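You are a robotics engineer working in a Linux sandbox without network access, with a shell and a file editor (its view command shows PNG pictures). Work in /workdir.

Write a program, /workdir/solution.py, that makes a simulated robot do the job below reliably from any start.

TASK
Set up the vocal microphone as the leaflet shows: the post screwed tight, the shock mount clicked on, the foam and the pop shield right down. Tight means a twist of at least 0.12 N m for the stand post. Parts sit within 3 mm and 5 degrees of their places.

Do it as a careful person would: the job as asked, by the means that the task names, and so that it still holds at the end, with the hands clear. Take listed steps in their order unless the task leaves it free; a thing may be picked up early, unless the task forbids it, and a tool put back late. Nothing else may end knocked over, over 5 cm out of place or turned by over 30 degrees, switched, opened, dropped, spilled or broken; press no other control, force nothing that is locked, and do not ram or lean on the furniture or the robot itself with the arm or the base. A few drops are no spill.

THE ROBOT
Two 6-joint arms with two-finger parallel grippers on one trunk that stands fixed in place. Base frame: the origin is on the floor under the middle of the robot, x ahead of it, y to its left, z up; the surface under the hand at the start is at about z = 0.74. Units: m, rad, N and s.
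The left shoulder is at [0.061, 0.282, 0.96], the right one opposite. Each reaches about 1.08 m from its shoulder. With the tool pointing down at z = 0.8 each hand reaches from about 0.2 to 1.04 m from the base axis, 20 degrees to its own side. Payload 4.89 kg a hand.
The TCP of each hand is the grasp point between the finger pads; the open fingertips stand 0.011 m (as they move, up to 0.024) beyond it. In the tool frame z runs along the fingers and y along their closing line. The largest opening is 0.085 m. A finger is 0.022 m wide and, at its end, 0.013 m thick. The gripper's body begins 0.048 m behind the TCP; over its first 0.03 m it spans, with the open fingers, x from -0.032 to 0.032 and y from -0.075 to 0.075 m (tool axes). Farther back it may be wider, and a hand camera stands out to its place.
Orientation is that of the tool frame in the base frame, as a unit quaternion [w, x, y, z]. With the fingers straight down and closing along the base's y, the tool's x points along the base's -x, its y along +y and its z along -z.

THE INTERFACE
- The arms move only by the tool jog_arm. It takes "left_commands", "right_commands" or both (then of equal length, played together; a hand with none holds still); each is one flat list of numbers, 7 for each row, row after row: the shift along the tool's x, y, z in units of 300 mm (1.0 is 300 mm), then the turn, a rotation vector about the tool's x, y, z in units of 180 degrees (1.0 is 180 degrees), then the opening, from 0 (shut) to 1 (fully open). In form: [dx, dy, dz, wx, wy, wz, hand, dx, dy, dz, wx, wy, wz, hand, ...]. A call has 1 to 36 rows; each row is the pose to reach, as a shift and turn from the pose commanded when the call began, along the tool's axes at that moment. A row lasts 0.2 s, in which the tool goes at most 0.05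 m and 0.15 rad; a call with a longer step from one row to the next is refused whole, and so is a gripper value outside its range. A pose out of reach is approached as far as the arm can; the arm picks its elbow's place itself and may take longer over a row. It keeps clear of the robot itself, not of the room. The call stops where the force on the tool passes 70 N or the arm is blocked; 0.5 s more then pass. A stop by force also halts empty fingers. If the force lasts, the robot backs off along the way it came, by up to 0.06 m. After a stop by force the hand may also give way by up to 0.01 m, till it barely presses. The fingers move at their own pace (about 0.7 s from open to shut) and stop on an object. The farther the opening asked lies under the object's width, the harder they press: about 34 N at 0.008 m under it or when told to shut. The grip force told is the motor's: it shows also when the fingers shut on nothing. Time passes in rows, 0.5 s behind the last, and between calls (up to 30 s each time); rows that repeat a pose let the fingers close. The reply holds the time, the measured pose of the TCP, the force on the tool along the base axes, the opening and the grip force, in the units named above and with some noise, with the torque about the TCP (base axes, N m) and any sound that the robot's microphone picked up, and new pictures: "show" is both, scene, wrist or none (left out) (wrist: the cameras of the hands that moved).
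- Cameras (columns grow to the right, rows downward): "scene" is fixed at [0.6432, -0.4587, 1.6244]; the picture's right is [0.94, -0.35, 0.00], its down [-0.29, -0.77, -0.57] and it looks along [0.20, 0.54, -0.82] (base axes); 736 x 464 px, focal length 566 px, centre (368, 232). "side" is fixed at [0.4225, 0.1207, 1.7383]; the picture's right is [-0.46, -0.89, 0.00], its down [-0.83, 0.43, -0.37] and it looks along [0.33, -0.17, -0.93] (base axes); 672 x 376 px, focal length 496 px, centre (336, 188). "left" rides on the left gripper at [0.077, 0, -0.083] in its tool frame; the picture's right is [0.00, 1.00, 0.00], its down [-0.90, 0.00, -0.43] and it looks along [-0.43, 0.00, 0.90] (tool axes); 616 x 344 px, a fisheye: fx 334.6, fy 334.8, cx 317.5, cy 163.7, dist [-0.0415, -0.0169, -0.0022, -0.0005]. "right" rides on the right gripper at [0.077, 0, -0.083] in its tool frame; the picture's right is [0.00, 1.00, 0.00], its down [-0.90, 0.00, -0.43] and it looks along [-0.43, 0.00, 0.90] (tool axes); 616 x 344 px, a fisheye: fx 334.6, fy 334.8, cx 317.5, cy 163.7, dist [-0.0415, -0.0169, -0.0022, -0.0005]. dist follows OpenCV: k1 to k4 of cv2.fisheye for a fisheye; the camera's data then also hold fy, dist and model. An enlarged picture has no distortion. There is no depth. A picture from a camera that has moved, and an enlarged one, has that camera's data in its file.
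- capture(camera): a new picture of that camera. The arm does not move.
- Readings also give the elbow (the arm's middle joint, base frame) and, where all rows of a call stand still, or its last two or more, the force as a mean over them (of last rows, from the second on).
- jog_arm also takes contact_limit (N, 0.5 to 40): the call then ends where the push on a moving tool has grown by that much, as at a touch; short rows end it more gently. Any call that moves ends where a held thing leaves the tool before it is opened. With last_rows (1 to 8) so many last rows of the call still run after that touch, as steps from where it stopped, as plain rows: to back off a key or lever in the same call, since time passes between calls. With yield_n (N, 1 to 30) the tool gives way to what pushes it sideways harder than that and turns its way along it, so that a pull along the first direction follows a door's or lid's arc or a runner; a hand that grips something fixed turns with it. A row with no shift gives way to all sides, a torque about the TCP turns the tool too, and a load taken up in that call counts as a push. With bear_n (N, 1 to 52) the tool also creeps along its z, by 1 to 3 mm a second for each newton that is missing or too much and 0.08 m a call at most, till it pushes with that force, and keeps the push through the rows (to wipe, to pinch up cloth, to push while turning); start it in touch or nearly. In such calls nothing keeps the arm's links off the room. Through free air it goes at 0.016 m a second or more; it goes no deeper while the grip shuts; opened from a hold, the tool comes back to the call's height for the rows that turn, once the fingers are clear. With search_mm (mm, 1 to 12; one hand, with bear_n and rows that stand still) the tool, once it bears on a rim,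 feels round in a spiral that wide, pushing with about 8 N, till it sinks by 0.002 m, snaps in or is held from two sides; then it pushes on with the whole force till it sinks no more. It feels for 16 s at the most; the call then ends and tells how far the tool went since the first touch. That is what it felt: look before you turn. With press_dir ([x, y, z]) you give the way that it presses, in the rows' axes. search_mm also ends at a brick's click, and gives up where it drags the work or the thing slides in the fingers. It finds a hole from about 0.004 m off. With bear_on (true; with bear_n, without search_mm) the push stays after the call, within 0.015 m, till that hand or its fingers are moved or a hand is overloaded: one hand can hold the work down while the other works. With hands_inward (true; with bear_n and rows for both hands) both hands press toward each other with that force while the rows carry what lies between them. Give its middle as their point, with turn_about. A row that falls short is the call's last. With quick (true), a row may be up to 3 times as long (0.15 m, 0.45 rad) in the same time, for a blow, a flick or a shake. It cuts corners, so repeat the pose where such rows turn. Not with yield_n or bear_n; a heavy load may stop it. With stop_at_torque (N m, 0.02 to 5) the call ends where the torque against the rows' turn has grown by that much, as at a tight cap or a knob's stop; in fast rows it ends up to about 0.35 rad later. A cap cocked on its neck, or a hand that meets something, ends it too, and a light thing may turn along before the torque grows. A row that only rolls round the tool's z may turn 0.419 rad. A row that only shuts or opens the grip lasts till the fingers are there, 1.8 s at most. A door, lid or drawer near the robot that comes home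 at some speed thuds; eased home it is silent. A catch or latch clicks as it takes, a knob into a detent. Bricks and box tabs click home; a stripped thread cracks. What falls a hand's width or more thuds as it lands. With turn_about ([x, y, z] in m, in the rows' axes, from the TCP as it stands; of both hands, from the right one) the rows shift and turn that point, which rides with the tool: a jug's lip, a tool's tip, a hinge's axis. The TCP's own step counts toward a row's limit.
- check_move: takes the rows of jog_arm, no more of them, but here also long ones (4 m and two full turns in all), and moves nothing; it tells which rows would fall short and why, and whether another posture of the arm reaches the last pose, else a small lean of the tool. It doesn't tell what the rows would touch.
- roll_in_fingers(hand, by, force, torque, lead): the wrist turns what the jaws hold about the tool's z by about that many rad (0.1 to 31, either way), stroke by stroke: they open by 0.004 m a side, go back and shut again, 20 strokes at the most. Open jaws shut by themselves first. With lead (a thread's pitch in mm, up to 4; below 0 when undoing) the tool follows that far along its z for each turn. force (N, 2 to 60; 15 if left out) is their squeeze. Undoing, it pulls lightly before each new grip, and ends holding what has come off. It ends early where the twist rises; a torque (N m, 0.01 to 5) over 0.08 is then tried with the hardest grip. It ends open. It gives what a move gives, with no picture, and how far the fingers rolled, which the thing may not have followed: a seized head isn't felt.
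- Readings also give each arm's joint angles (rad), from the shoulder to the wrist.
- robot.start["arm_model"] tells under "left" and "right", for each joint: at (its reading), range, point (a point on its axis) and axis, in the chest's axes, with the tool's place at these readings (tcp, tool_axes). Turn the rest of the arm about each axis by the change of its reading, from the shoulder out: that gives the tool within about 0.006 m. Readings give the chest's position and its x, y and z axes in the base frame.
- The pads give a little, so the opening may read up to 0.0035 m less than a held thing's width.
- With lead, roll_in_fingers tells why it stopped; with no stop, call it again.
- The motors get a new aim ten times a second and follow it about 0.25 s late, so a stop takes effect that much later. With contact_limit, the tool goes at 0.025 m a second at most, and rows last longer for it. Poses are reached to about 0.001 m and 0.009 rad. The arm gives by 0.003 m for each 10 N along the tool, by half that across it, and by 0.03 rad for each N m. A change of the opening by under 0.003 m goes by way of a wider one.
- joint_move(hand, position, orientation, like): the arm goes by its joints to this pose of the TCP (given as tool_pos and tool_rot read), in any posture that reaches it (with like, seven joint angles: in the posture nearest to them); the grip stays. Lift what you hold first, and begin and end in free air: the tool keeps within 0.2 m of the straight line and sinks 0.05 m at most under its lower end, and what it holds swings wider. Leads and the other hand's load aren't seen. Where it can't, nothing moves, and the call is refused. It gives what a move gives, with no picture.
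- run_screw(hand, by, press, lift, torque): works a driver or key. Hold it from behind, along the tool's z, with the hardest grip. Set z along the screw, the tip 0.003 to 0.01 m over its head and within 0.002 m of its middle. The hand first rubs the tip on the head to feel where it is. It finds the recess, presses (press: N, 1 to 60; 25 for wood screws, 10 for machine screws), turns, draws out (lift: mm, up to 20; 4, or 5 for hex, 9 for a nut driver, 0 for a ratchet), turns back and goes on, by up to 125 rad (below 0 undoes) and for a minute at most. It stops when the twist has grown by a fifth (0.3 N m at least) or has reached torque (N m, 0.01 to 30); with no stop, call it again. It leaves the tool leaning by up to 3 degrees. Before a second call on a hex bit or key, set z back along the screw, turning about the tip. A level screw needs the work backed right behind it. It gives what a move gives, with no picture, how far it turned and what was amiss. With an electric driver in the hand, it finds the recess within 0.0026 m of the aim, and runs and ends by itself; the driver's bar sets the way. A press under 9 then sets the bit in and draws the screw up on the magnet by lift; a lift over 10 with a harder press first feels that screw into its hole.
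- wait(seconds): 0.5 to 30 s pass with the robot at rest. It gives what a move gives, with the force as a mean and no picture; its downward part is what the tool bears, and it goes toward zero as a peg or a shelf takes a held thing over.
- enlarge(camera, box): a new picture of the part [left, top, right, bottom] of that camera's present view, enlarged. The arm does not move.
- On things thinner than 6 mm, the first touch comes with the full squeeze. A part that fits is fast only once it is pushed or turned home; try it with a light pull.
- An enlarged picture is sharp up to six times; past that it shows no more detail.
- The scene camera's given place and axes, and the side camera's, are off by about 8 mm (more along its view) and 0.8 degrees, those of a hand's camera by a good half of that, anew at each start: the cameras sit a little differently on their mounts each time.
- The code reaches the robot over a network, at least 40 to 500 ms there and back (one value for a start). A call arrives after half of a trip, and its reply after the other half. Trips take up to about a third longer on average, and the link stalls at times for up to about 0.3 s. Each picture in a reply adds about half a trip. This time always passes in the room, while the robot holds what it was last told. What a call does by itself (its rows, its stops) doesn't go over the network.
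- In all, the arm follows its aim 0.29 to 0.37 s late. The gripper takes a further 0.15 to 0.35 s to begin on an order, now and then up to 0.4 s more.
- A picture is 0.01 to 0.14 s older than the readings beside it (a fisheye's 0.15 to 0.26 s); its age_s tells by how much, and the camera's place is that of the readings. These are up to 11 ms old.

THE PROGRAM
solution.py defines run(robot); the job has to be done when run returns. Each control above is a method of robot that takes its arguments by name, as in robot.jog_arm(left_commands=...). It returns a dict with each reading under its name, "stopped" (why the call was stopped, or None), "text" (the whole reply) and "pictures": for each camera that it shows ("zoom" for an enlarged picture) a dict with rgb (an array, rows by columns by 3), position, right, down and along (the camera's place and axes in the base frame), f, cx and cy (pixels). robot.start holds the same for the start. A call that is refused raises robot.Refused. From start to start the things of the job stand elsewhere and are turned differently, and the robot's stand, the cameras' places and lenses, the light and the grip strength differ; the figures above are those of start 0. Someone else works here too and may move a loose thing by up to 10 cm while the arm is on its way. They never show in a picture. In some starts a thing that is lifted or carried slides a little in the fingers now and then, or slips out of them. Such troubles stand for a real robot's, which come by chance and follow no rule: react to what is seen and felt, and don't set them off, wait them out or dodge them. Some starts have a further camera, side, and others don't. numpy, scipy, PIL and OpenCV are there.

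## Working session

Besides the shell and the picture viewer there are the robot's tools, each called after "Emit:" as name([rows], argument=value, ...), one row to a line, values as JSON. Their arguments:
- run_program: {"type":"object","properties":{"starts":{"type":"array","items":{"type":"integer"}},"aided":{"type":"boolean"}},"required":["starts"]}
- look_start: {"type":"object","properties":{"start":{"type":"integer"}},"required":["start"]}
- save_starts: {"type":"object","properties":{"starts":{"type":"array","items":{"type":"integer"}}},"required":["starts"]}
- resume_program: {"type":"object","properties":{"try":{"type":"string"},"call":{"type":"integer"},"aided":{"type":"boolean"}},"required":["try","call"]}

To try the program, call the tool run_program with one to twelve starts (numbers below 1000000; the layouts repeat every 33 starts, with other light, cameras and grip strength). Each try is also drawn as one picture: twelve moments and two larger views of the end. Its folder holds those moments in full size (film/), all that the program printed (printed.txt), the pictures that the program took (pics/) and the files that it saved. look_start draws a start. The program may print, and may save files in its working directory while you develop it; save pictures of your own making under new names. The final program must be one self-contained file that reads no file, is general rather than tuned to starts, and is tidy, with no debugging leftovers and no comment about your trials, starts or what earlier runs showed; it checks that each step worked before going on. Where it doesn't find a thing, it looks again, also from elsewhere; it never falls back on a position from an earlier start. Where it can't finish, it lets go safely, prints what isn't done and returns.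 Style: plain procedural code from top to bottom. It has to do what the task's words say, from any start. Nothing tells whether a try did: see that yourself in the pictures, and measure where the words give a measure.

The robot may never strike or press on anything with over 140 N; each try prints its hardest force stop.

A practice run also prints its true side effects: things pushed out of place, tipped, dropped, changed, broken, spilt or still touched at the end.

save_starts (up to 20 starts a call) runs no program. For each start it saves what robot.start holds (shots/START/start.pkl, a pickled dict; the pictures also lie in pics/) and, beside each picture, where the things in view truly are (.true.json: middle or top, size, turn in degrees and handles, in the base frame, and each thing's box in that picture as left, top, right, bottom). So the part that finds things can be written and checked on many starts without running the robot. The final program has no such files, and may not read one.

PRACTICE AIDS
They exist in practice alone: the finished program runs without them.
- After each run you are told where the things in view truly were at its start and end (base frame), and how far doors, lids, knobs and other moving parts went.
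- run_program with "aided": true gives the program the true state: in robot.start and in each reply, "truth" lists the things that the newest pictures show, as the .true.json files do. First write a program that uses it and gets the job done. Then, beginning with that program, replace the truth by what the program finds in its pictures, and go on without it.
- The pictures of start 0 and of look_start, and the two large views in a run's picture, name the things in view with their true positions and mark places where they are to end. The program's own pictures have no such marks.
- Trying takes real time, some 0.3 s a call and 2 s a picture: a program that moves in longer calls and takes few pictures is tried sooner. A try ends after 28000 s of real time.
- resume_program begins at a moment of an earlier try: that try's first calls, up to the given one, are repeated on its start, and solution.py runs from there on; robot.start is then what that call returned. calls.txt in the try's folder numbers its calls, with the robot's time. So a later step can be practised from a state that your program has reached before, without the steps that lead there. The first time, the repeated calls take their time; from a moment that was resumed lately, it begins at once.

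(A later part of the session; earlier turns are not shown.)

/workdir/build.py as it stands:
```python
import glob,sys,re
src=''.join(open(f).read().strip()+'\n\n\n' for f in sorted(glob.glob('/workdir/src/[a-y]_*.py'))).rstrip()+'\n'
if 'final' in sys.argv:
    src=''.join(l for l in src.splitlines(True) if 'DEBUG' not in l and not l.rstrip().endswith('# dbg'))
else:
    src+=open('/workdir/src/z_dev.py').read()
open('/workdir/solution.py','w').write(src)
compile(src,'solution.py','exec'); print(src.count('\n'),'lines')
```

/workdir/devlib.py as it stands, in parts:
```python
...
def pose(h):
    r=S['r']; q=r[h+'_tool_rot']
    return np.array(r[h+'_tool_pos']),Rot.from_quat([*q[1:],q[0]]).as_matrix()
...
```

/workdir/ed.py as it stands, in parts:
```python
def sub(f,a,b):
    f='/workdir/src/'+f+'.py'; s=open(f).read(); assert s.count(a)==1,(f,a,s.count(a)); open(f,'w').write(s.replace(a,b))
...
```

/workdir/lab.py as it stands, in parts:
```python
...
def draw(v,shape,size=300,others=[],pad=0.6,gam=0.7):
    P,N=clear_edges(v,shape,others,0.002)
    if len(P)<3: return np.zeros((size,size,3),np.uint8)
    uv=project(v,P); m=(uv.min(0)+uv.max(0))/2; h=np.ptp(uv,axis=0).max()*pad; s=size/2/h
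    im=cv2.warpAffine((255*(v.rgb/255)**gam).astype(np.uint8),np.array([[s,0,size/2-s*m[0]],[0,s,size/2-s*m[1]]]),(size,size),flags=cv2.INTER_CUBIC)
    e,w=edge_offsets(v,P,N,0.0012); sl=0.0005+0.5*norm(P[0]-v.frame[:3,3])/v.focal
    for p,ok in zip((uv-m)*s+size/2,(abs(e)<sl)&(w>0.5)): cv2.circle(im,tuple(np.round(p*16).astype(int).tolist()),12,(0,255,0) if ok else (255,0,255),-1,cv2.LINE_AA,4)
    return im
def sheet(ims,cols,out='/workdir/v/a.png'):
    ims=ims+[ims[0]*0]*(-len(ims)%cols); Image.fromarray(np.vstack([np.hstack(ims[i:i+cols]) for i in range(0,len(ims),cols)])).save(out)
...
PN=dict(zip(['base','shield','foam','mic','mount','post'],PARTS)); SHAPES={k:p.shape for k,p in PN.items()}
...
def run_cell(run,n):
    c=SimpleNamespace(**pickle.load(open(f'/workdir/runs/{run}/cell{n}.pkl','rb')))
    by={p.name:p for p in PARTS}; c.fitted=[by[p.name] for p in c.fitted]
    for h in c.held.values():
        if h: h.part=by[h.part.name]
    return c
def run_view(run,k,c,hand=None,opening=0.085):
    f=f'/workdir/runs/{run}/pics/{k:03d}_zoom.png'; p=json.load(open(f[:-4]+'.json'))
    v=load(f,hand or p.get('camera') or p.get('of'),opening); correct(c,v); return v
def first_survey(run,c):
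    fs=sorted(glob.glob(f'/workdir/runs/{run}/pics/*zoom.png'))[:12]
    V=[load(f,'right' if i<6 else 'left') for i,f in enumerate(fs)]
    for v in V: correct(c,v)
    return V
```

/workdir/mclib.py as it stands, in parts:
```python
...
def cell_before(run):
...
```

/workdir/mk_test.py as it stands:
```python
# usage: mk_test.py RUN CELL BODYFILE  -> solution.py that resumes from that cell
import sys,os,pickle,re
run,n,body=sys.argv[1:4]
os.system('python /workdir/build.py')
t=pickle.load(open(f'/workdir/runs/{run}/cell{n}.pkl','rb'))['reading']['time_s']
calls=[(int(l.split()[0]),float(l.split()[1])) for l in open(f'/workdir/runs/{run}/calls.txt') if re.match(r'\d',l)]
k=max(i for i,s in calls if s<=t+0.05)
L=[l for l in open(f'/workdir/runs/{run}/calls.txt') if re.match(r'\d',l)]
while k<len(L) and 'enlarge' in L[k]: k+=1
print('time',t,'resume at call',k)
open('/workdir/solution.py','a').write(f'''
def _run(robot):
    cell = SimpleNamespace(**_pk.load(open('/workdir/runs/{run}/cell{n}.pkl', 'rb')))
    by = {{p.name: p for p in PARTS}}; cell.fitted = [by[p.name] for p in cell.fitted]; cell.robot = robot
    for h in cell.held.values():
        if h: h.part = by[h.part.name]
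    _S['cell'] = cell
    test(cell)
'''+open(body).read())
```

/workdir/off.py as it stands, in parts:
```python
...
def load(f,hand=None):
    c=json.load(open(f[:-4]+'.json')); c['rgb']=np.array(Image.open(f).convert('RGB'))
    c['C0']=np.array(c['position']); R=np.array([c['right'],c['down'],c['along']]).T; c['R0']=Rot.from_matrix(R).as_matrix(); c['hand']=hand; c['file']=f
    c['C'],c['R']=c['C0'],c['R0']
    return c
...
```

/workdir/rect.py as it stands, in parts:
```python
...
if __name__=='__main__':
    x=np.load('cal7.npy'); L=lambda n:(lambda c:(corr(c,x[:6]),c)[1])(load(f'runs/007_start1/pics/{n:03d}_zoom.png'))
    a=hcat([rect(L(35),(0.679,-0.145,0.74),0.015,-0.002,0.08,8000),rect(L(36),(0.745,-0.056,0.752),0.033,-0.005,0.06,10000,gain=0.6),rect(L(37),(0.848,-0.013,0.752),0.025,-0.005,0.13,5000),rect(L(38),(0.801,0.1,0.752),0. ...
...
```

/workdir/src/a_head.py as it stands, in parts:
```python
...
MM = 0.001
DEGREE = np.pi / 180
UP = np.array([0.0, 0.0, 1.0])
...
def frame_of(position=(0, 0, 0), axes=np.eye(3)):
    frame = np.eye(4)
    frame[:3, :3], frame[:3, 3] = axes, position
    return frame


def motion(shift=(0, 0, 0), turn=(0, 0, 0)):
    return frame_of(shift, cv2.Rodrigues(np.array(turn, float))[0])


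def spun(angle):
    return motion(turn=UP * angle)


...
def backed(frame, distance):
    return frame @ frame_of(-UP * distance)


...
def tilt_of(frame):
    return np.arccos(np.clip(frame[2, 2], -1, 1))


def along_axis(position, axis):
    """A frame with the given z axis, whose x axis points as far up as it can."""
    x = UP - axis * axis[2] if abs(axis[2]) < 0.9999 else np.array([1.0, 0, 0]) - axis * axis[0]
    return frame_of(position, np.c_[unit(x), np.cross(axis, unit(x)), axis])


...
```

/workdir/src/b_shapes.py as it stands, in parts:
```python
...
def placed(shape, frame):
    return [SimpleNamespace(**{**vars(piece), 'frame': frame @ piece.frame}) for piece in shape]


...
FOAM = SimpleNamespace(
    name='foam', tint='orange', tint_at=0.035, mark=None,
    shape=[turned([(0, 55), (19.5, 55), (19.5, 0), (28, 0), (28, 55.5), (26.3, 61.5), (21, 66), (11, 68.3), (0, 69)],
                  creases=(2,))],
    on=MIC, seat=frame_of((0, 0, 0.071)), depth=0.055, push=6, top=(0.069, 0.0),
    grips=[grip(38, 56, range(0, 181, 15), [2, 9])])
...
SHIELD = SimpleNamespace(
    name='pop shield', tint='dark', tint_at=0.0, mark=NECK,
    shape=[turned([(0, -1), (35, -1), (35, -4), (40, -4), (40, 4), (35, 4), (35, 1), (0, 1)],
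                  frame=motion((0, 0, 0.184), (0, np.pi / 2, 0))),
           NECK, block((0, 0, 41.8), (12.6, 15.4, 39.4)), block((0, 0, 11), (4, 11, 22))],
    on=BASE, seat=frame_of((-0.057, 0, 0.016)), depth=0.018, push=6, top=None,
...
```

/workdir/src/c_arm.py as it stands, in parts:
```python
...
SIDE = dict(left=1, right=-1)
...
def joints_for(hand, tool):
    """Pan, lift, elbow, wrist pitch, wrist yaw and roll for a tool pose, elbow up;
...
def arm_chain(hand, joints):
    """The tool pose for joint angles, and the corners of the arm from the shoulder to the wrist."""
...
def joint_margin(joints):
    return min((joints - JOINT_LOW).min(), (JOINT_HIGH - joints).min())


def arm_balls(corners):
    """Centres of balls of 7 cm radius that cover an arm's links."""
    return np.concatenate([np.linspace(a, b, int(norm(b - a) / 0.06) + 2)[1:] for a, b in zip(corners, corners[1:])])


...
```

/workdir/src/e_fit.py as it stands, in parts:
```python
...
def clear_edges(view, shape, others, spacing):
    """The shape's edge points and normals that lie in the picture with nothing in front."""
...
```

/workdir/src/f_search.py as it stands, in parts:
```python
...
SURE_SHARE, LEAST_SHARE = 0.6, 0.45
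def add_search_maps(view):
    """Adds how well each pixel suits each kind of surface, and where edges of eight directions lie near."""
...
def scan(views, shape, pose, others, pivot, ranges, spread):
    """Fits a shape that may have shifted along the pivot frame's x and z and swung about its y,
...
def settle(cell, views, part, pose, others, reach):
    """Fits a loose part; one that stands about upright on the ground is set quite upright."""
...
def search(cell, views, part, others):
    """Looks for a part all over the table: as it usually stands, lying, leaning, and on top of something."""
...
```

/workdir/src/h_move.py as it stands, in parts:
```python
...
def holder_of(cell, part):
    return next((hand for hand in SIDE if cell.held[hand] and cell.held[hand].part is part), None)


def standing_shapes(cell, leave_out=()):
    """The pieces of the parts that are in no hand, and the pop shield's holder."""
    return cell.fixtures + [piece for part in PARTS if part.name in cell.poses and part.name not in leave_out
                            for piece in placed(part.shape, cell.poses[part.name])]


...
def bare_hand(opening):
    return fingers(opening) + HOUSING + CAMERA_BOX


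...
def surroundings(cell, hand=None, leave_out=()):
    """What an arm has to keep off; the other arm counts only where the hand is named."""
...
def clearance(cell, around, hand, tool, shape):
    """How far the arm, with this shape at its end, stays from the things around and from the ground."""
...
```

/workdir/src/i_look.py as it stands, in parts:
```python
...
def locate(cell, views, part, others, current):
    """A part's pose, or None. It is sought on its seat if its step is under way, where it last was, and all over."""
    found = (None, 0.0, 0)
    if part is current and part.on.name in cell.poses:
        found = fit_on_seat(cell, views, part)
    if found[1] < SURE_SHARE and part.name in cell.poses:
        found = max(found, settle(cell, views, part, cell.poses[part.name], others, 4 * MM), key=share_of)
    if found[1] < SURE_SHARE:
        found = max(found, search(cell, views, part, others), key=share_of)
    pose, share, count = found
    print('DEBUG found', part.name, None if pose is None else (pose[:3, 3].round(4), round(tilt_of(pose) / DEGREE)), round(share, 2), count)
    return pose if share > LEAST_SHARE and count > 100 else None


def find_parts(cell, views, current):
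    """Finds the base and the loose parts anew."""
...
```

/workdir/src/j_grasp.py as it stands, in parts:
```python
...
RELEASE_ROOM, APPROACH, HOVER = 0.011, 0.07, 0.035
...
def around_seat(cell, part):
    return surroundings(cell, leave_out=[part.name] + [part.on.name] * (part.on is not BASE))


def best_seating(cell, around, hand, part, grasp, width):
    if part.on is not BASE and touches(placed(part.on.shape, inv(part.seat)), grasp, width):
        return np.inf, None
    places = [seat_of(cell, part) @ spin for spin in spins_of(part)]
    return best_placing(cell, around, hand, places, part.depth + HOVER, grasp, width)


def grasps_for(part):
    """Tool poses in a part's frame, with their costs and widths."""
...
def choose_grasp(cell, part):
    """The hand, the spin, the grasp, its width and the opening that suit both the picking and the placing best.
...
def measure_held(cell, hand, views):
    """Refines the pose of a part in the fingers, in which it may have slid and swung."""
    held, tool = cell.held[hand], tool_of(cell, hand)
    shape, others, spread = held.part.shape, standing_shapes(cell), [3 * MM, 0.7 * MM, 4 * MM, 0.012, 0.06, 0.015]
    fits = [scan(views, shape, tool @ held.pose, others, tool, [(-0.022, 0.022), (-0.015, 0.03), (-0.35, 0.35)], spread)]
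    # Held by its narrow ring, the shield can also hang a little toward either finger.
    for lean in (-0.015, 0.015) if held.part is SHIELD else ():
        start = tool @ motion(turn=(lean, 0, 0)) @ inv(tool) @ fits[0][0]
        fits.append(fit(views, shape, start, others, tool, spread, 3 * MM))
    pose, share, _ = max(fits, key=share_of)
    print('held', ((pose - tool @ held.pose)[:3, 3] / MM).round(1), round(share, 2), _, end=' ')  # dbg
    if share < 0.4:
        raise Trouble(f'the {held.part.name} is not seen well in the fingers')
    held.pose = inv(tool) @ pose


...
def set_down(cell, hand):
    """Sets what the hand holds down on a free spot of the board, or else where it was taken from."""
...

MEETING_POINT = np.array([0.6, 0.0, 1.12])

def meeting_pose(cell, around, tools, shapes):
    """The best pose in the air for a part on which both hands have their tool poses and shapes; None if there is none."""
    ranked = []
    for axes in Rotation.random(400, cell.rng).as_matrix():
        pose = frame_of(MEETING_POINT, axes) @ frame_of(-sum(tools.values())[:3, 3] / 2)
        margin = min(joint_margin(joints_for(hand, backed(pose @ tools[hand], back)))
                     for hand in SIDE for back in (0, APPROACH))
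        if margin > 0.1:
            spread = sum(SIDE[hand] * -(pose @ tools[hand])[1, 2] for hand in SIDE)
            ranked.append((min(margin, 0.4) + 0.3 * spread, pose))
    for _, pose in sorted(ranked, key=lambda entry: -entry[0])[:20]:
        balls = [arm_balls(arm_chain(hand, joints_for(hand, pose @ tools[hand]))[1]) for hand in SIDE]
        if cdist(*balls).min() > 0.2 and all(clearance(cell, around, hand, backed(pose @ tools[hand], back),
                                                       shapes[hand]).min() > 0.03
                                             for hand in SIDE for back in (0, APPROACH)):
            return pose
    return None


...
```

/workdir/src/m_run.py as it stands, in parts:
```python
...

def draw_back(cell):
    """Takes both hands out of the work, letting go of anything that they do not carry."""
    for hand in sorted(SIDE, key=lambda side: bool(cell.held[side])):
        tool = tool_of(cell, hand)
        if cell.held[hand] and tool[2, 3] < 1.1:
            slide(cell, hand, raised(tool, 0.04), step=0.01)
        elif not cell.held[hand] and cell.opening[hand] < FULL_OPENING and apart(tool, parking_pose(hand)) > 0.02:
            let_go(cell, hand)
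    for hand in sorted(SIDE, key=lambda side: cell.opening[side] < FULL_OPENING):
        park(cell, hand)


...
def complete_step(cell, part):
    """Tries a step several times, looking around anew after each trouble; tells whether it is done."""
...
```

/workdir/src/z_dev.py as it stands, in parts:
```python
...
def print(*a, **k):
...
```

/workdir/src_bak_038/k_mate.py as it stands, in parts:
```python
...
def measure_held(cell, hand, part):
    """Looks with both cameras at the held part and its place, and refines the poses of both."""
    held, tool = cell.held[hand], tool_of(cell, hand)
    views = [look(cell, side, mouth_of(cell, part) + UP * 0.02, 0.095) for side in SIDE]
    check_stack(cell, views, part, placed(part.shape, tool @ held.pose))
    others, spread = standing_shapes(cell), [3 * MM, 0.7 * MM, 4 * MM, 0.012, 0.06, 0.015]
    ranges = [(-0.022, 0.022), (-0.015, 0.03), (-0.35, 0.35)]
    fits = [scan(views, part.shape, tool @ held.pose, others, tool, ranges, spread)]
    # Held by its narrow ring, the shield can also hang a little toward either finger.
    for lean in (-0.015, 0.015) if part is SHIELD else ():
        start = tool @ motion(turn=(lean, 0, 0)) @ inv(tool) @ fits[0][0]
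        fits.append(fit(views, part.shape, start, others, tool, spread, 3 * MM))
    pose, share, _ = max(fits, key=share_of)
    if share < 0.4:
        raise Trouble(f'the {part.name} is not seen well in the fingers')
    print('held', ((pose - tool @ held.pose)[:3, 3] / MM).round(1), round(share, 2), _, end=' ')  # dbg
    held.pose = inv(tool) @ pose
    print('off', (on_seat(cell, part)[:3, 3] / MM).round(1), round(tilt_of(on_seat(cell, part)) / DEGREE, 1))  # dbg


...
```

View /workdir/runs/040_start36/film.png

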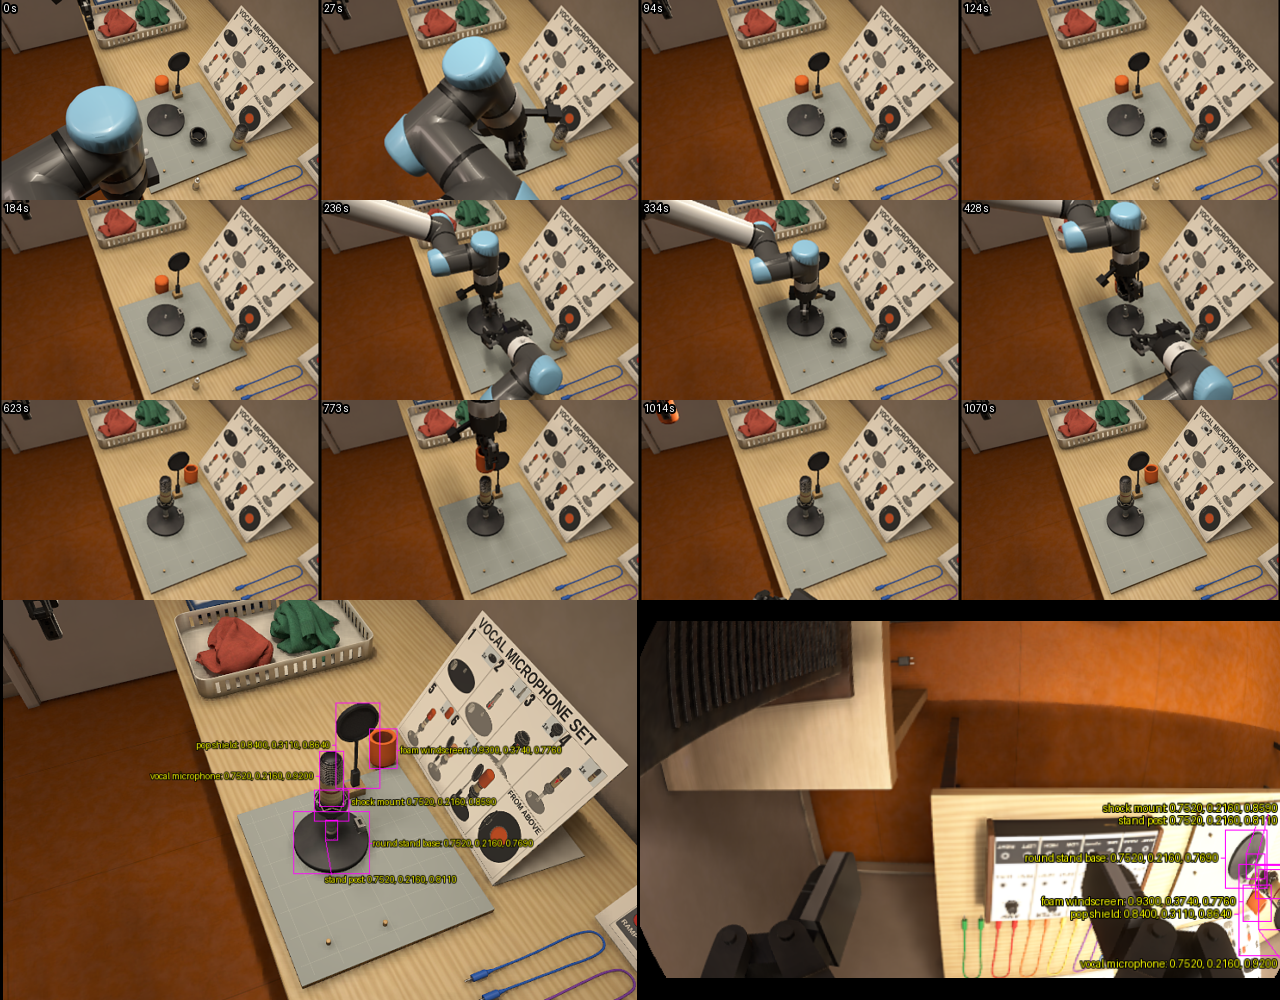

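```bash
cd /workdir && sed -n '/DROP foam/,$p' runs/040_start36/log.txt | head -40 | cut -c1-170; echo; sed -n '/grasp post/,/The post is on/p' runs/040_start40/log.txt | head -20 | cut -c1-170; echo; sed -n '/DROP pop/,/handover/p' runs/040_start40/log.txt | cut -c1-170; cat mc.py mclib.py
```

```text
[ 541  541] DROP foam [0.809 0.398 1.105]
[ 543  544] Trouble: the foam has slipped out of the fingers
[ 551  558]   TRUE foam [0.928, 0.374, 0.776] -83.0 170
[ 596  611] found base (array([0.7524, 0.2156, 0.752 ]), 0) 0.74 2348
[ 597  611] found pop shield (array([0.8395, 0.3075, 0.752 ]), 2) 0.89 1213
[ 606  611] found foam (array([0.9293, 0.3709, 0.7492]), 8) 0.76 360
[ 616  611] grasp foam left cost 1.22 pitch 0 [-0.  0. 40.] 76
[ 625  629] close foam [ 0.5 -0.6  0.1] 0.76 97
   reach [ 1.3  1.8 -2.2] [-1. -1.  3.]
   reach2 [-0.4 -0.2  0.4]
[ 649  650]  stack [-0.  -0.4  0. ] 0.87 482 held [-1.1  0.1  5.8] 0.92 136 off [-0.3  0.9 92.9] 1.5
   reach [0.1 0.3 8.5] [ 2.  3. -0.]
[ 656  654] Trouble: the left hand falls short of its goal: stopped in row 8 (left hand): the force on the tool changed by as much as was asked; the commanded pose now li
[ 708  695] found base (array([0.7525, 0.2165, 0.752 ]), 0) 0.76 908
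[ 709  695] found pop shield (array([0.8394, 0.3064, 0.7521]), 3) 0.89 301
[ 723  707]  stack [ 0.  -0.9 -0. ] 0.9 482 held [0.1 0.1 0. ] 0.91 136 off [ 1.  -0.4 88.9] 0.4
   reach [-0.8  1.   8.4] [1. 2. 0.]
[ 726  711] Trouble: the left hand falls short of its goal: stopped in row 7 (left hand): the force on the tool changed by as much as was asked; the commanded pose now li
[ 766  751] found base (array([0.7525, 0.2164, 0.752 ]), 0) 0.79 915
[ 767  751] found pop shield (array([0.8391, 0.3056, 0.7521]), 3) 0.89 297
[ 782  763]  stack [-0. -1.  0.] 0.88 485 held [-0.3  0.   0. ] 0.92 135 off [ 1.5 -2.7 88.9] 0.2
   reach [-0.5 -0.3  8.2] [ 1.  2. -2.]
[ 785  766] Trouble: the left hand falls short of its goal: stopped in row 7 (left hand): the force on the tool changed by as much as was asked; the commanded pose now li
[ 831  806] found base (array([0.7527, 0.2166, 0.752 ]), 0) 0.79 910
[ 832  806] found pop shield (array([0.8394, 0.3061, 0.7521]), 3) 0.89 294
[ 846  818]  stack [-0.2 -1.4  0. ] 0.88 477 held [ 0.1 -0.1 -0.3] 0.91 127 off [ 0.2 -1.  90.5] 0.3
   reach [-0.6  1.2  7.9] [ 0.  3. -3.]
[ 849  822] Trouble: the left hand falls short of its goal: stopped in row 7 (left hand): the force on the tool changed by as much as was asked; the commanded pose now li
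[ 891  862] found base (array([0.7526, 0.2165, 0.752 ]), 0) 0.71 910
[ 892  862] found pop shield (array([0.8392, 0.3057, 0.7521]), 3) 0.86 288
[ 909  874]  stack [-0.1 -1.1  0. ] 0.89 485 held [-0.2  0.   0.6] 0.92 136 off [-0.9  0.5 89.4] 0.2
   reach [0.5 1.5 8.7] [ 2.  2. -1.]
[ 912  878] Trouble: the left hand falls short of its goal: stopped in row 7 (left hand): the force on the tool changed by as much as was asked; the commanded pose now li
[ 959  918] found base (array([0.7528, 0.2165, 0.752 ]), 0) 0.78 912
[ 960  918] found pop shield (array([0.8392, 0.3055, 0.7521]), 3) 0.9 307
[ 974  929]  stack [-0.4 -0.9  0. ] 0.89 481 held [-0.3  0.1  0.2] 0.92 134 off [ 0.2 -1.  86.6] 0.5
   reach [-1.1  0.1  8.6] [ 3.  3. -2.]
[ 978  932] Trouble: the left hand falls short of its goal: stopped in row 7 (left hand): the force on the tool changed by as much as was asked; the commanded pose now li
[1029  972] found base (array([0.7525, 0.2163, 0.752 ]), 0) 0.79 916
[1029  972] found pop shield (array([0.8391, 0.3061, 0.7521]), 3) 0.91 302

[ 167   61] grasp post left cost 2.53 pitch 0 [ 0.  0. 46.] 36
[ 182   98] close post [ 0.3 -0.  -0. ] 0.79 89
   reach [ 1.1  0.5 -0.3] [-0.  0.  1.]
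   reach2 [-0.6 -0.3  0.6]
[ 198  118]   TRUE post [0.632, 0.262, 0.857] -174.0 0
[ 201  118]  stack [ 0.5 -0.2  0. ] 0.76 330 held [10.6 -1.6 -2.4] 0.59 63 off [-10.   -0.3  44.6] 1.0
   reach [ 0.9  0.2 -0. ] [-0.  6.  0.]
[ 207  122]  stack [ 0.1 -0.1  0. ] 0.77 303 held [-10.6   2.3   1.9] 0.75 57 off [10.3 -0.9 18.8] 0.1
   reach [ 0.2  0.3 -1. ] [-0.  4.  0.]
[ 212  125]  stack [0.1 0.4 0. ] 0.86 304 held [0.3 0.8 0. ] 0.89 73 off [-0.3 -0.7 16. ] 0.2
   reach [ 0.4  0.7 -1. ] [-0.  3.  0.]
   reach2 [-0.1 -0.7  0.8]
[ 216  130] pushed [0.2 0.6 6.5] [-0.7, -0.5, 0.4] 0 stopped in row 8 (le
[ 226  144]   TRUE post [0.631, 0.26, 0.816] 31.0 0
[ 228  144]  stack [-0.8 -0.1  0. ] 0.87 349 inspect post [-0.5 -0.2  5. ] 0.3 0.78
[ 237  159]  stack [ 0.1 -0.5  0. ] 0.92 158    reach [ 0.2  0.6 -0.2] [-4. -4. -1.]
[ 239  163] screw left -2.9 2.7 5.0
[ 250  176]  stroke 4.2 [-3.3, -5.1, 1.9] 0.0214 0
[ 261  191]  stroke 8.4 [-1.6, -4.3, 0.7] 0.0224 0
[ 274  207]  stroke 12.6 [-2.9, -3.8, 1.0] 0.0214 0

[ 639  605] DROP pop shield [0.743 0.278 1.038]
[ 643  608] Trouble: the pop shield has slipped out of the fingers
[ 657  622]   TRUE pop shield [0.658, 0.369, 0.754] 133.0 95
[ 704  675] found base (array([0.6312, 0.2612, 0.752 ]), 0) 0.69 1653
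[ 768  675] found pop shield (array([ 1.0488, -0.3388,  0.7829]), 95) 0.45 1631
[ 797  722] examined pop shield [ 1.0415 -0.3352  0.79  ] 97 0.24 817
[ 797  722] Trouble: the pop shield is not where it seemed to be
[ 852  784] found base (array([0.6311, 0.2608, 0.752 ]), 0) 0.67 1335
[ 899  784] found pop shield (array([ 1.053 , -0.3393,  0.7807]), 94) 0.37 2068
[ 973  870] found base (array([0.6312, 0.261 , 0.752 ]), 0) 0.69 3348
[1003  870] found pop shield (array([0.7345, 0.288 , 0.7652]), 95) 0.75 2918
[1031  915] examined pop shield [0.7348 0.2882 0.7638] 95 0.81 894
[1033  915] grasp pop shield left cost 24.2 pitch 90 [-21.   0. 130.] 15
[1042  927] close pop shield [-0.2  0.1  0. ] 0.74 119
   reach [-1.   0.2 -0.2] [-0. -1. -3.]
[1049  935] handover right 4.2 pitch 30 [ -0. -17. 214.] gap 43
from mclib import *
out=collections.Counter(); cases=[]; T=[]
for i in range(N):
    c=None
    while c is None: run=rng.choice(runs); c=cell_before(run)
    P,t=rest(c); c.poses[part.name]=P if part is SHIELD else along_axis(P[:3,3],P[:3,2]); c.doubt=0; t0=time.time(); res=''
    try:
        hand,spin,grasp,width,opening=choose_grasp(c,part); del c.poses[part.name]
        c.held[hand]=SimpleNamespace(part=part,pose=inv(grasp),width=width); c.reading[f'{hand}_opening']=width
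        res='ok' if seating_for(c,hand) is not None else 'pass-ok' if choose_handover(c,hand) is not None else 'nopass'
    except Trouble: res='nograsp'
    out[(int(t),res)]+=1; T.append(round(time.time()-t0))
    if not res.endswith('ok'): cases.append((run,P,res))
print(name,sorted(out.items()),T); pickle.dump(cases,open(f'mc_{name}.pkl','wb'))
from lab import *
import lab, collections
lab.print=lambda *a,**k:None
name,N=sys.argv[1],int(sys.argv[2]) if len(sys.argv)>2 else 0; part=PN[name]; step=STEPS.index(part)
rng=np.random.default_rng(int(sys.argv[3]) if len(sys.argv)>3 else 0)
runs=[f.split('/')[1] for f in sorted(glob.glob('runs/02[78]*/cell5.pkl')+glob.glob('runs/03[18]*/cell5.pkl'))]
def cell_before(run):
    for n in range(1,9):
        try: c=run_cell(run,n)
        except FileNotFoundError: return None
        if len(c.fitted)==max(step,1):
            if step==0:
                c.fitted=[]
                c.origin=c.poses['base'][:3,3]+[-0.03,-0.2,0]
            else: c.origin=c.poses[part.name][:3,3]
            del c.poses[part.name]
            for h in SIDE:
                p=parking_pose(h); q=Rotation.from_matrix(p[:3,:3]).as_quat(); c.reading[f'{h}_tool_pos']=p[:3,3]; c.reading[f'{h}_tool_rot']=np.r_[q[3],q[:3]]; c.reading[f'{h}_opening']=0.085
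            return c
REST=dict(post=[(93,1)],mount=[(0,.15),(180,.3),(90,.25),(62,.3)],mic=[(90,1)],foam=[(90,.8),(0,.1),(180,.1)],shield=[(91,1)])
def rest(c):
    tilts,ps=zip(*REST[name]); pts=surface_points(part.shape,3*MM)
    while True:
        t=rng.choice(tilts,p=ps); u=rng.uniform(0,0.8); xy=c.origin*(1-u)+u*c.poses['base'][:3,3]+rng.normal(size=3)*0.06
        R=spun(rng.uniform(0,7))@motion(turn=(0,t*DEGREE,0)); mid=to_world(R,pts).mean(0)
        P=frame_of(xy-mid)@R; w=corners_of(placed(part.shape,P)); g=ground_at(c,w)
        if np.ptp(g)>0 or not 0.56<xy[0]<1.0: continue
        P=raised(P,-(w[:,2]-g).min()); w=to_world(P,pts)
        if distance_to(standing_shapes(c),w).min()>0 and cKDTree(c.clutter).query(w)[0].min()>0.004: return P,t
```

```bash
cd /workdir && ls runs/040_start36/*.pkl; awk '$2>544 && $2<612 && /enlarge/' runs/040_start36/calls.txt | tr '\n' ';'; ls runs/040_start36/pics | grep png | tr '\n' ' ' | sed 's/_zoom.png//g'; echo; cat runs/040_start36/pics/$(ls runs/040_start36/pics | grep json | grep -v true | sed -n 30p) | head -c 700; echo; awk '$2>110 && $2<126 && /enlarge/' runs/040_start40/calls.txt;  ls runs/040_start40/pics | grep png | head -24| tr '\n' ' '
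```

```text
runs/040_start36/cell1.pkl
runs/040_start36/cell10.pkl
runs/040_start36/cell11.pkl
runs/040_start36/cell12.pkl
runs/040_start36/cell13.pkl
runs/040_start36/cell14.pkl
runs/040_start36/cell2.pkl
runs/040_start36/cell3.pkl
runs/040_start36/cell4.pkl
runs/040_start36/cell5.pkl
runs/040_start36/cell6.pkl
runs/040_start36/cell7.pkl
runs/040_start36/cell8.pkl
runs/040_start36/cell9.pkl
220 558.1 s enlarge;222 561.2 s enlarge;224 564.2 s enlarge;226 567.5 s enlarge;228 570.7 s enlarge;230 574.7 s enlarge;234 587.7 s enlarge;236 590.9 s enlarge;238 593.9 s enlarge;240 597.4 s enlarge;242 600.6 s enlarge;244 604.7 s enlarge;000_left.png 000_right.png 000_scene.png 000_side.png 007 010 012 015 017 020 026 028 031 033 036 038 045 060 063 065 068 070 072 077 080 082 084 087 089 095 105 106 109 110 115 116 127 128 133 183 184 189 197 198 201 202 210 211 216 225 226 229 230 238 239 244 258 260 262 264 266 268 273 275 277 279 281 283 288 296 297 305 307 309 311 313 315 321 322 329 331 334 336 338 340 345 346 354 356 358 360 362 364 370 371 378 380 382 384 386 388 394 395 402 404 406 408 410 413 418 419 426 428 430 432 435 437 442 443 450 452 454 457 459 461 466 467 
{"position": [0.7481, 0.0269, 0.9428], "right": [1.0, -0.0004, -0.0001], "down": [-0.0003, -0.9025, 0.4306], "along": [-0.0002, -0.4306, -0.9025], "f": 589.8, "cx": 311.5, "cy": 334.5, "age_s": 0.217}
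42 118.3 s enlarge
43 118.6 s enlarge
45 121.9 s enlarge
46 122.2 s enlarge
48 124.8 s enlarge
49 125.0 s enlarge
000_left.png 000_right.png 000_scene.png 000_side.png 007_zoom.png 010_zoom.png 012_zoom.png 015_zoom.png 017_zoom.png 020_zoom.png 026_zoom.png 028_zoom.png 031_zoom.png 033_zoom.png 036_zoom.png 038_zoom.png 045_zoom.png 056_zoom.png 057_zoom.png 059_zoom.png 060_zoom.png 063_zoom.png 064_zoom.png 076_zoom.png 
```

```bash
cd /workdir && cat > t.py <<'E'
from lab import *
c=run_cell('040_start36',5)
ks=[258,260,262,264,266,268,273,275,277,279,281,283]
V=[run_view('040_start36',k,c,'right' if i<6 else 'left') for i,k in enumerate(ks)]
for v in V: add_search_maps(v)
c.poses.pop('foam',None); others=standing_shapes(c)
t=time.time(); pose,share,n=search(c,V,FOAM,others); print(pose[:3,3],tilt_of(pose)/DEGREE,share,n,time.time()-t)
fl=pose@motion(2*FOAM.shape[0].middle,(np.pi,0,0))
p2,s2,n2=settle(c,V,FOAM,fl,others,3*MM); print(p2[:3,3],tilt_of(p2)/DEGREE,s2,n2)
ims=[draw(v,placed(FOAM.shape,p),200,others) for p in (pose,p2) for v in V if len(clear_edges(v,placed(FOAM.shape,pose),others,0.003)[0])>10]
n=len(ims)//2
c=run_cell('040_start40',1)
W=[run_view('040_start40',k,c,h) for k,h in ((56,'left'),(57,'right'),(59,'left'),(60,'right'))]
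ims+=[cv2.resize(w.rgb,(200,200)) for w in W]
sheet(ims,n)
sheet([cv2.resize(w.rgb,(600,600)) for w in W[:2]],2,'v/b.png')
E
python t.py
```

```text
[0.929 0.37  0.744] 7.78668665756686 0.71628934 298 1.250464677810669
[0.929 0.38  0.809] 169.93990524005335 0.76073843 454
```

View /workdir/v/a.png

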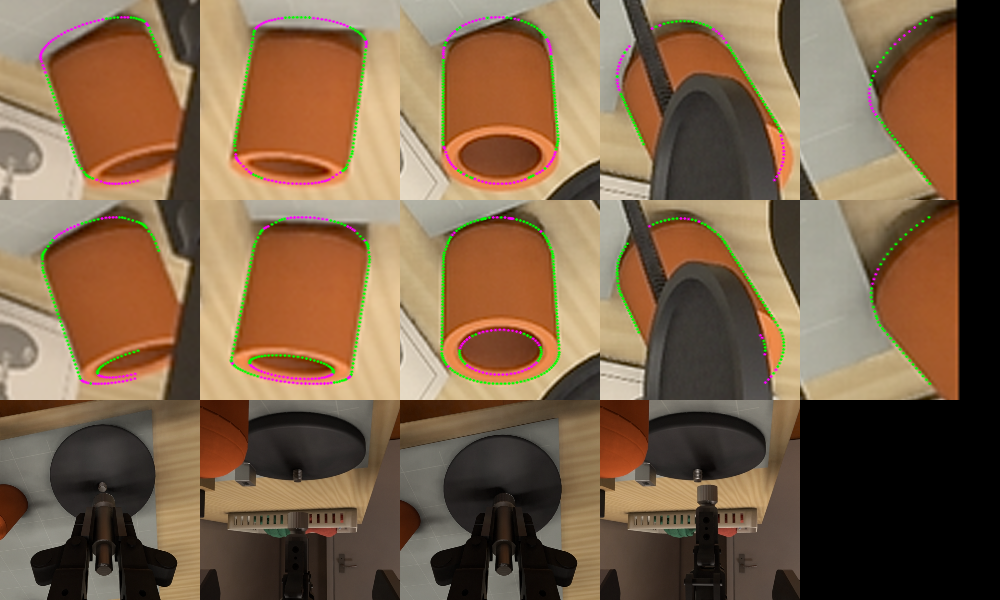

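View /workdir/v/b.png

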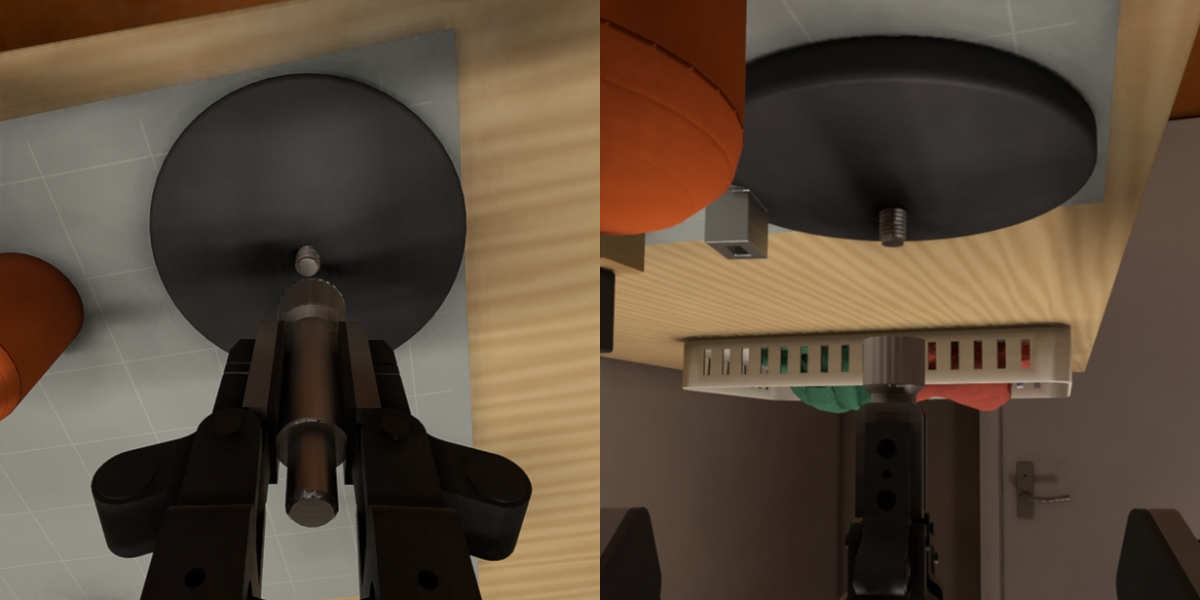

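```bash
cd /workdir && export OMP_NUM_THREADS=1 && cat > t.py <<'E'
from lab import *
import lab
lab.print=lambda *a,**k:None
runs=[f.split('/')[1] for f in sorted(glob.glob('runs/03[189]*/cell1.pkl')+glob.glob('runs/040*/cell1.pkl'))]
for run in runs:
    c=run_cell(run,1); V=first_survey(run,c); out=[]
    for name in ('foam','mount','mic'):
        part=PN[name]
        if part.name not in c.poses: continue
        others=standing_shapes(c,[part.name,'post'])
        a=settle(c,V,part,c.poses[part.name],others,3*MM); b=settle(c,V,part,a[0]@motion(2*part.shape[0].middle,(np.pi,0,0)),others,3*MM)
        out.append('%s %.2f/%d %.2f/%d %s'%(name,a[1],(a[1]-.5)*a[2],b[1],(b[1]-.5)*b[2],'FLIP' if (b[1]-.5)*b[2]>(a[1]-.5)*a[2] else ''))
    sys.stdout.write(run+' '+' | '.join(out)+'\n')
E
python t.py &
cat > t2.py <<'E'
from lab import *
rng=np.random.default_rng(0)
R=Rotation.random(1500,rng).as_matrix()
for a,b in ((180,0),(165,0),(150,0),(180,30),(180,60),(135,0)):
  g=lambda p,s: spun(s*DEGREE)@backed(motion(UP*0.038,(0,np.pi+p*DEGREE,0)),0.002)
  out=[]
  for M in ([0.6,0,1.12],[0.5,0,1.15],[0.7,0,1.15],[0.55,0,1.25]):
    best=[]
    for s in (90,):
      tools=dict(left=g(a,0),right=g(b,s))
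      for axes in R:
        pose=frame_of(M,axes)@frame_of(-sum(tools.values())[:3,3]/2)
        best.append(min(joint_margin(joints_for(h,backed(pose@tools[h],k))) for h in SIDE for k in (0,APPROACH)))
    out.append('%.2f/%d'%(max(best),(np.array(best)>0.1).sum()))
  print(a,b,out)
E
python t2.py; wait
```

```text
180 0 ['0.11/3', '0.19/32', '-0.10/0', '0.09/0']
165 0 ['0.11/1', '0.25/29', '0.02/0', '0.11/1']
150 0 ['0.17/2', '0.30/29', '0.14/2', '0.18/4']
180 30 ['0.25/4', '0.24/34', '-0.04/0', '0.11/1']
180 60 ['0.33/16', '0.31/32', '0.25/6', '0.34/10']
135 0 ['0.25/5', '0.27/29', '0.19/2', '0.26/5']
031_start213 foam 0.97/448 0.38/-160  | mount 0.82/454 0.31/-246  | mic 0.86/628 0.54/70 
031_start215 foam 0.88/371 0.35/-203  | mount 0.71/242 0.31/-209  | mic 0.81/584 0.51/18 
031_start216 foam 0.93/422 0.38/-158  | mount 0.77/328 0.30/-232  | mic 0.86/665 0.55/91 
031_start217 foam 0.98/396 0.48/-23  | mount 0.78/361 0.31/-223  | mic 0.87/582 0.59/147 
031_start218 
031_start221 foam 0.96/262 0.45/-35  | mount 0.79/423 0.26/-321  | mic 0.79/559 0.49/-23 
038_start218 foam 0.96/256 0.41/-76  | mount 0.80/411 0.32/-237  | mic 0.84/607 0.54/79 
038_start225 foam 0.98/416 0.42/-95  | mount 0.80/348 0.28/-231  | mic 0.79/515 0.54/70 
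038_start226 foam 0.86/362 0.39/-157  | mount 0.70/257 0.27/-261  | mic 0.82/445 0.52/34 
038_start227 foam 0.91/386 0.41/-120  | mount 0.73/277 0.36/-157  | mic 0.83/634 0.54/72 
038_start228 foam 0.96/428 0.44/-78  | mount 0.80/435 0.32/-241  | mic 0.87/678 0.55/89 
038_start230 foam 0.98/452 0.39/-150  | mount 0.75/281 0.28/-219  | mic 0.85/529 0.56/86 
039_start103 foam 0.95/342 0.39/-118  | mount 0.75/350 0.30/-245  | mic 0.80/468 0.55/78 
039_start225 foam 0.98/419 0.42/-99  | mount 0.80/351 0.29/-228  | mic 0.82/553 0.55/83 
039_start240 foam 0.98/491 0.38/-174  | mount 0.73/259 0.31/-197  | mic 0.80/387 0.52/28 
039_start241 foam 0.98/436 0.48/-30  | mount 0.77/286 0.26/-226  | mic 0.90/379 0.58/80 
039_start242 foam 0.98/397 0.44/-76  | mount 0.76/272 0.29/-189  | mic 0.79/361 0.54/51 
039_start243 foam 0.99/461 0.40/-142  | mount 0.82/384 0.34/-177  | mic 0.84/627 0.57/133 
040_start34 foam 0.99/465 0.41/-118  | mount 0.79/403 0.30/-258  | mic 0.87/697 0.57/134 
040_start36 foam 0.94/201 0.52/10  | mount 0.84/490 0.29/-279  | mic 0.85/618 0.55/87 
040_start38 foam 0.96/429 0.38/-156  | mount 0.76/352 0.29/-241  | mic 0.83/586 0.55/83 
040_start40 foam 0.98/457 0.42/-107  | mount 0.77/378 0.28/-287  | mic 0.80/558 0.52/36 
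040_start43 foam 0.98/441 0.47/-43  | mount 0.76/244 0.28/-184  | mic 0.87/387 0.55/48 
040_start45 foam 0.96/431 0.38/-159  | mount 0.75/299 0.29/-244  | mic 0.82/580 0.54/67 
```

```bash
cd /workdir && export OMP_NUM_THREADS=1 && cat > t2.py <<'E'
from lab import *
c=run_cell('040_start36',5); c.poses.pop('foam',None); around=surroundings(c)
rng=np.random.default_rng(0)
R=Rotation.random(1200,rng).as_matrix()
Ms=([0.5,0,1.15],[0.45,0,1.15],[0.4,0,1.15],[0.5,0,1.08],[0.45,0,1.08],[0.42,0,1.2]); print(Ms)
for a,b,s in ((180,0,90),(150,0,90),(180,30,90),(135,0,90),(120,0,90),(90,0,90),(90,15,0),(90,90,180)):
  g=lambda p,s: spun(s*DEGREE)@backed(motion(UP*0.038,(0,np.pi+p*DEGREE,0)),0.002)
  out=[]
  for M in Ms:
    best=[]; ok=0
    tools=dict(left=g(a,0),right=g(b,s))
    for axes in R:
        pose=frame_of(M,axes)@frame_of(-sum(tools.values())[:3,3]/2)
        m=min(joint_margin(joints_for(h,backed(pose@tools[h],k))) for h in SIDE for k in (0,APPROACH)); best.append(m)
        if m>0.1:
            balls = [arm_balls(arm_chain(hand, joints_for(hand, pose @ tools[hand]))[1]) for hand in SIDE]
            ok+= cdist(*balls).min() > 0.2 and all(clearance(c, around, hand, backed(pose @ tools[hand], back),bare_hand(0.07)).min() > 0.03 for hand in SIDE for back in (0, APPROACH))
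    out.append('%.2f/%d/%d'%(max(best),(np.array(best)>0.1).sum(),ok))
  print(a,b,s,out)
E
python t2.py
```

```text
([0.5, 0, 1.15], [0.45, 0, 1.15], [0.4, 0, 1.15], [0.5, 0, 1.08], [0.45, 0, 1.08], [0.42, 0, 1.2])
180 0 90 ['0.19/23/14', '0.24/37/9', '0.29/56/5', '0.18/15/5', '0.24/29/2', '0.25/50/5']
150 0 90 ['0.30/21/12', '0.29/33/13', '0.34/47/12', '0.31/29/15', '0.38/38/7', '0.31/32/13']
180 30 90 ['0.24/28/21', '0.36/40/18', '0.43/45/16', '0.30/29/11', '0.32/43/9', '0.35/40/19']
135 0 90 ['0.26/22/16', '0.38/31/10', '0.41/51/19', '0.33/31/16', '0.42/40/7', '0.35/30/14']
120 0 90 ['0.29/22/17', '0.38/34/14', '0.44/56/17', '0.33/26/11', '0.41/41/6', '0.37/38/18']
90 0 90 ['0.43/48/34', '0.39/67/26', '0.51/96/34', '0.38/63/28', '0.53/105/22', '0.41/61/29']
90 15 0 ['0.57/78/59', '0.51/100/52', '0.51/128/51', '0.52/94/52', '0.53/135/46', '0.50/90/55']
90 90 180 ['0.19/20/10', '0.24/38/5', '0.28/74/7', '0.20/22/4', '0.22/51/2', '0.25/47/9']
```

```bash
cd /workdir && cat ed.py && python - <<'E'
from ed import *
sub('i_look','''        found = max(found, search(cell, views, part, others), key=share_of)
''','''        found = max(found, search(cell, views, part, others), key=share_of)
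    if found[1] > LEAST_SHARE and not part.mark:
        # A round part looks much the same end over end.
        flipped = found[0] @ motion(2 * part.shape[0].middle, (np.pi, 0, 0))
        found = max(found, settle(cell, views, part, flipped, others, 3 * MM),
                    key=lambda fitting: (fitting[1] - LEAST_SHARE) * fitting[2])
''')
sub('j_grasp','MEETING_POINT = np.array([0.6, 0.0, 1.12])','MEETING_POINT = np.array([0.5, 0.0, 1.15])')
sub('j_grasp','Rotation.random(400, cell.rng)','Rotation.random(800, cell.rng)')
sub('j_grasp','''"""The best pose in the air for a part on which both hands have their tool poses and shapes; None if there is none."""''','''"""The best pose in the air for a part on which both hands have these tool poses and shapes, or None."""''')
sub('j_grasp','''    fits = [scan(views, shape, tool @ held.pose, others, tool, [(-0.022, 0.022), (-0.015, 0.03), (-0.35, 0.35)], spread)]
''','''    ranges = [(-0.022, 0.022), (-0.015, 0.03), (-0.35, 0.35)]
    fits = [scan(views, shape, tool @ held.pose, others, tool, ranges, spread)]
''')
sub('m_run','''                draw_back(cell)
            if attempt or''','''                draw_back(cell)
            if attempt in (3, 6) and holder_of(cell, part):
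                set_down(cell, holder_of(cell, part))
            if attempt or''')
E
export OMP_NUM_THREADS=1; (timeout 560 python mc.py foam 10 > /tmp/mc_foam.txt 2>&1 &) ; timeout 560 python mc.py mount 10; sleep 5; cat /tmp/mc_foam.txt
```

```text
def sub(f,a,b):
    f='/workdir/src/'+f+'.py'; s=open(f).read(); assert s.count(a)==1,(f,a,s.count(a)); open(f,'w').write(s.replace(a,b))
def between(f,a,b,new):
    f='/workdir/src/'+f+'.py'; s=open(f).read(); i=s.index(a); j=s.index(b,i) if b else len(s); open(f,'w').write(s[:i]+new+s[j:])
mount [((0, 'ok'), 2), ((62, 'ok'), 4), ((90, 'ok'), 1), ((180, 'pass-ok'), 3)] [6, 4, 9, 3, 18, 16, 5, 4, 6, 17]
```

```bash
sleep 100; cat /tmp/mc_foam.txt; pgrep -fa mc.py
```

```text
4881 timeout 560 python mc.py foam 10
```

```bash
while pgrep -f mc.py >/dev/null; do sleep 5; done; cat /tmp/mc_foam.txt
```

```text
foam [((0, 'ok'), 1), ((90, 'nograsp'), 1), ((90, 'nopass'), 1), ((90, 'ok'), 3), ((90, 'pass-ok'), 1), ((180, 'nopass'), 2), ((180, 'pass-ok'), 1)] [3, 55, 51, 1, 5, 12, 12, 45, 16, 4]
```

```bash
cd /workdir && export OMP_NUM_THREADS=1 && cat > t.py <<'E'
import sys; sys.argv=['x','foam']
from mclib import *
for run,P,res in pickle.load(open('mc_foam.pkl','rb')):
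    c=cell_before(run); c.poses[part.name]=along_axis(P[:3,3],P[:3,2]); c.doubt=0
    w=lambda *a: sys.stdout.write(' '.join(map(str,a))+'\n')
    w(run,res,P[:3,3],P[:3,2],'base',c.poses['base'][:3,3],'shield',c.poses['pop shield'][:3,3])
    if res=='nograsp': continue
    hand,spin,grasp,width,opening=choose_grasp(c,part); del c.poses[part.name]
    c.held[hand]=SimpleNamespace(part=part,pose=inv(grasp),width=width); c.reading[f'{hand}_opening']=width
    w(' grasp',hand,180-tilt_of(grasp)/DEGREE)
    there=around_seat(c,part)
    for h in SIDE:
        w(' ',h,[(round(180-tilt_of(g)/DEGREE),round(best_seating(c,there,h,part,g,wd)[0],1)) for _,g,wd in grasps_for(part) if best_seating(c,there,h,part,g,wd)[0]<99][::2])
E
python t.py
```

```text
038_start230 nopass [0.705 0.092 0.78 ] [ 0.998 -0.057  0.   ] base [0.607 0.014 0.752] shield [0.794 0.137 0.752]
 grasp left 105.00000000000001
  left [(75, np.float64(0.8)), (60, np.float64(0.4)), (45, np.float64(0.2)), (30, np.float64(0.1)), (15, np.float64(0.1)), (0, np.float64(0.1)), (15, np.float64(0.1)), (30, np.float64(0.3)), (45, np.float64(0.4)), (60, np.float64(0.6)), (75, np.float64(2.2))]
  right [(105, np.float64(2.3)), (75, np.float64(0.7)), (60, np.float64(0.4)), (45, np.float64(0.2)), (30, np.float64(0.1)), (15, np.float64(0.1)), (0, np.float64(0.1)), (15, np.float64(0.2)), (30, np.float64(0.3)), (45, np.float64(0.4)), (60, np.float64(0.5)), (75, np.float64(1.4)), (90, np.float64(1.8)), (105, np.float64(1.6))]
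038_start218 nopass [0.679 0.339 0.809] [-0.  0. -1.] base [0.65  0.101 0.752] shield [0.818 0.243 0.752]
 grasp left 120.0
  left [(75, np.float64(0.7)), (60, np.float64(0.4)), (45, np.float64(0.3)), (30, np.float64(0.1)), (15, np.float64(0.1)), (0, np.float64(0.1)), (15, np.float64(0.1)), (30, np.float64(0.3)), (45, np.float64(0.4)), (60, np.float64(0.6)), (75, np.float64(2.9))]
  right [(90, np.float64(1.5)), (75, np.float64(0.4)), (60, np.float64(0.2)), (45, np.float64(0.1)), (30, np.float64(0.1)), (15, np.float64(0.1)), (0, np.float64(0.2)), (15, np.float64(0.4)), (30, np.float64(0.4)), (45, np.float64(0.6)), (60, np.float64(0.9)), (75, np.float64(2.0))]
031_start215 nograsp [0.794 0.108 0.78 ] [0.978 0.207 0.   ] base [0.709 0.054 0.752] shield [0.8   0.2   0.752]
031_start217 nopass [0.689 0.253 0.809] [ 0.  0. -1.] base [0.625 0.091 0.752] shield [0.8   0.149 0.752]
 grasp left 120.0
  left [(105, np.float64(3.7)), (75, np.float64(0.8)), (60, np.float64(0.5)), (45, np.float64(0.3)), (30, np.float64(0.2)), (15, np.float64(0.1)), (0, np.float64(0.1)), (15, np.float64(0.1)), (30, np.float64(0.3)), (45, np.float64(0.3)), (60, np.float64(0.6)), (75, np.float64(1.8)), (90, np.float64(3.8)), (105, np.float64(3.5))]
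  right [(75, np.float64(0.5)), (60, np.float64(0.2)), (45, np.float64(0.1)), (30, np.float64(0.1)), (15, np.float64(0.1)), (0, np.float64(0.1)), (15, np.float64(0.3)), (30, np.float64(0.4)), (45, np.float64(0.5)), (60, np.float64(0.7)), (75, np.float64(2.0))]
```

```bash
cd /workdir && grep -n "^\[.*\] T" runs/040_start36/log.txt | head -6 | cut -c1-90; cat > t3.py <<'E'
def test(cell):
    draw_back(cell); cell.missing.add('foam')
    complete_step(cell, FOAM) and complete_step(cell, SHIELD)
    draw_back(cell)
E
python mk_test.py 040_start36 5 t3.py
```

```text
18:[ 188  115] Trouble: the post has slipped out of the fingers
54:[ 409  393] The post is on.
66:[ 461  449] The shock mount is on.
79:[ 516  508] The microphone is on.
85:[ 543  544] Trouble: the foam has slipped out of the fingers
96:[ 656  654] Trouble: the left hand falls short of its goal: stopped in row 8 (left hand
1785 lines
time 544.0 resume at call 214
```

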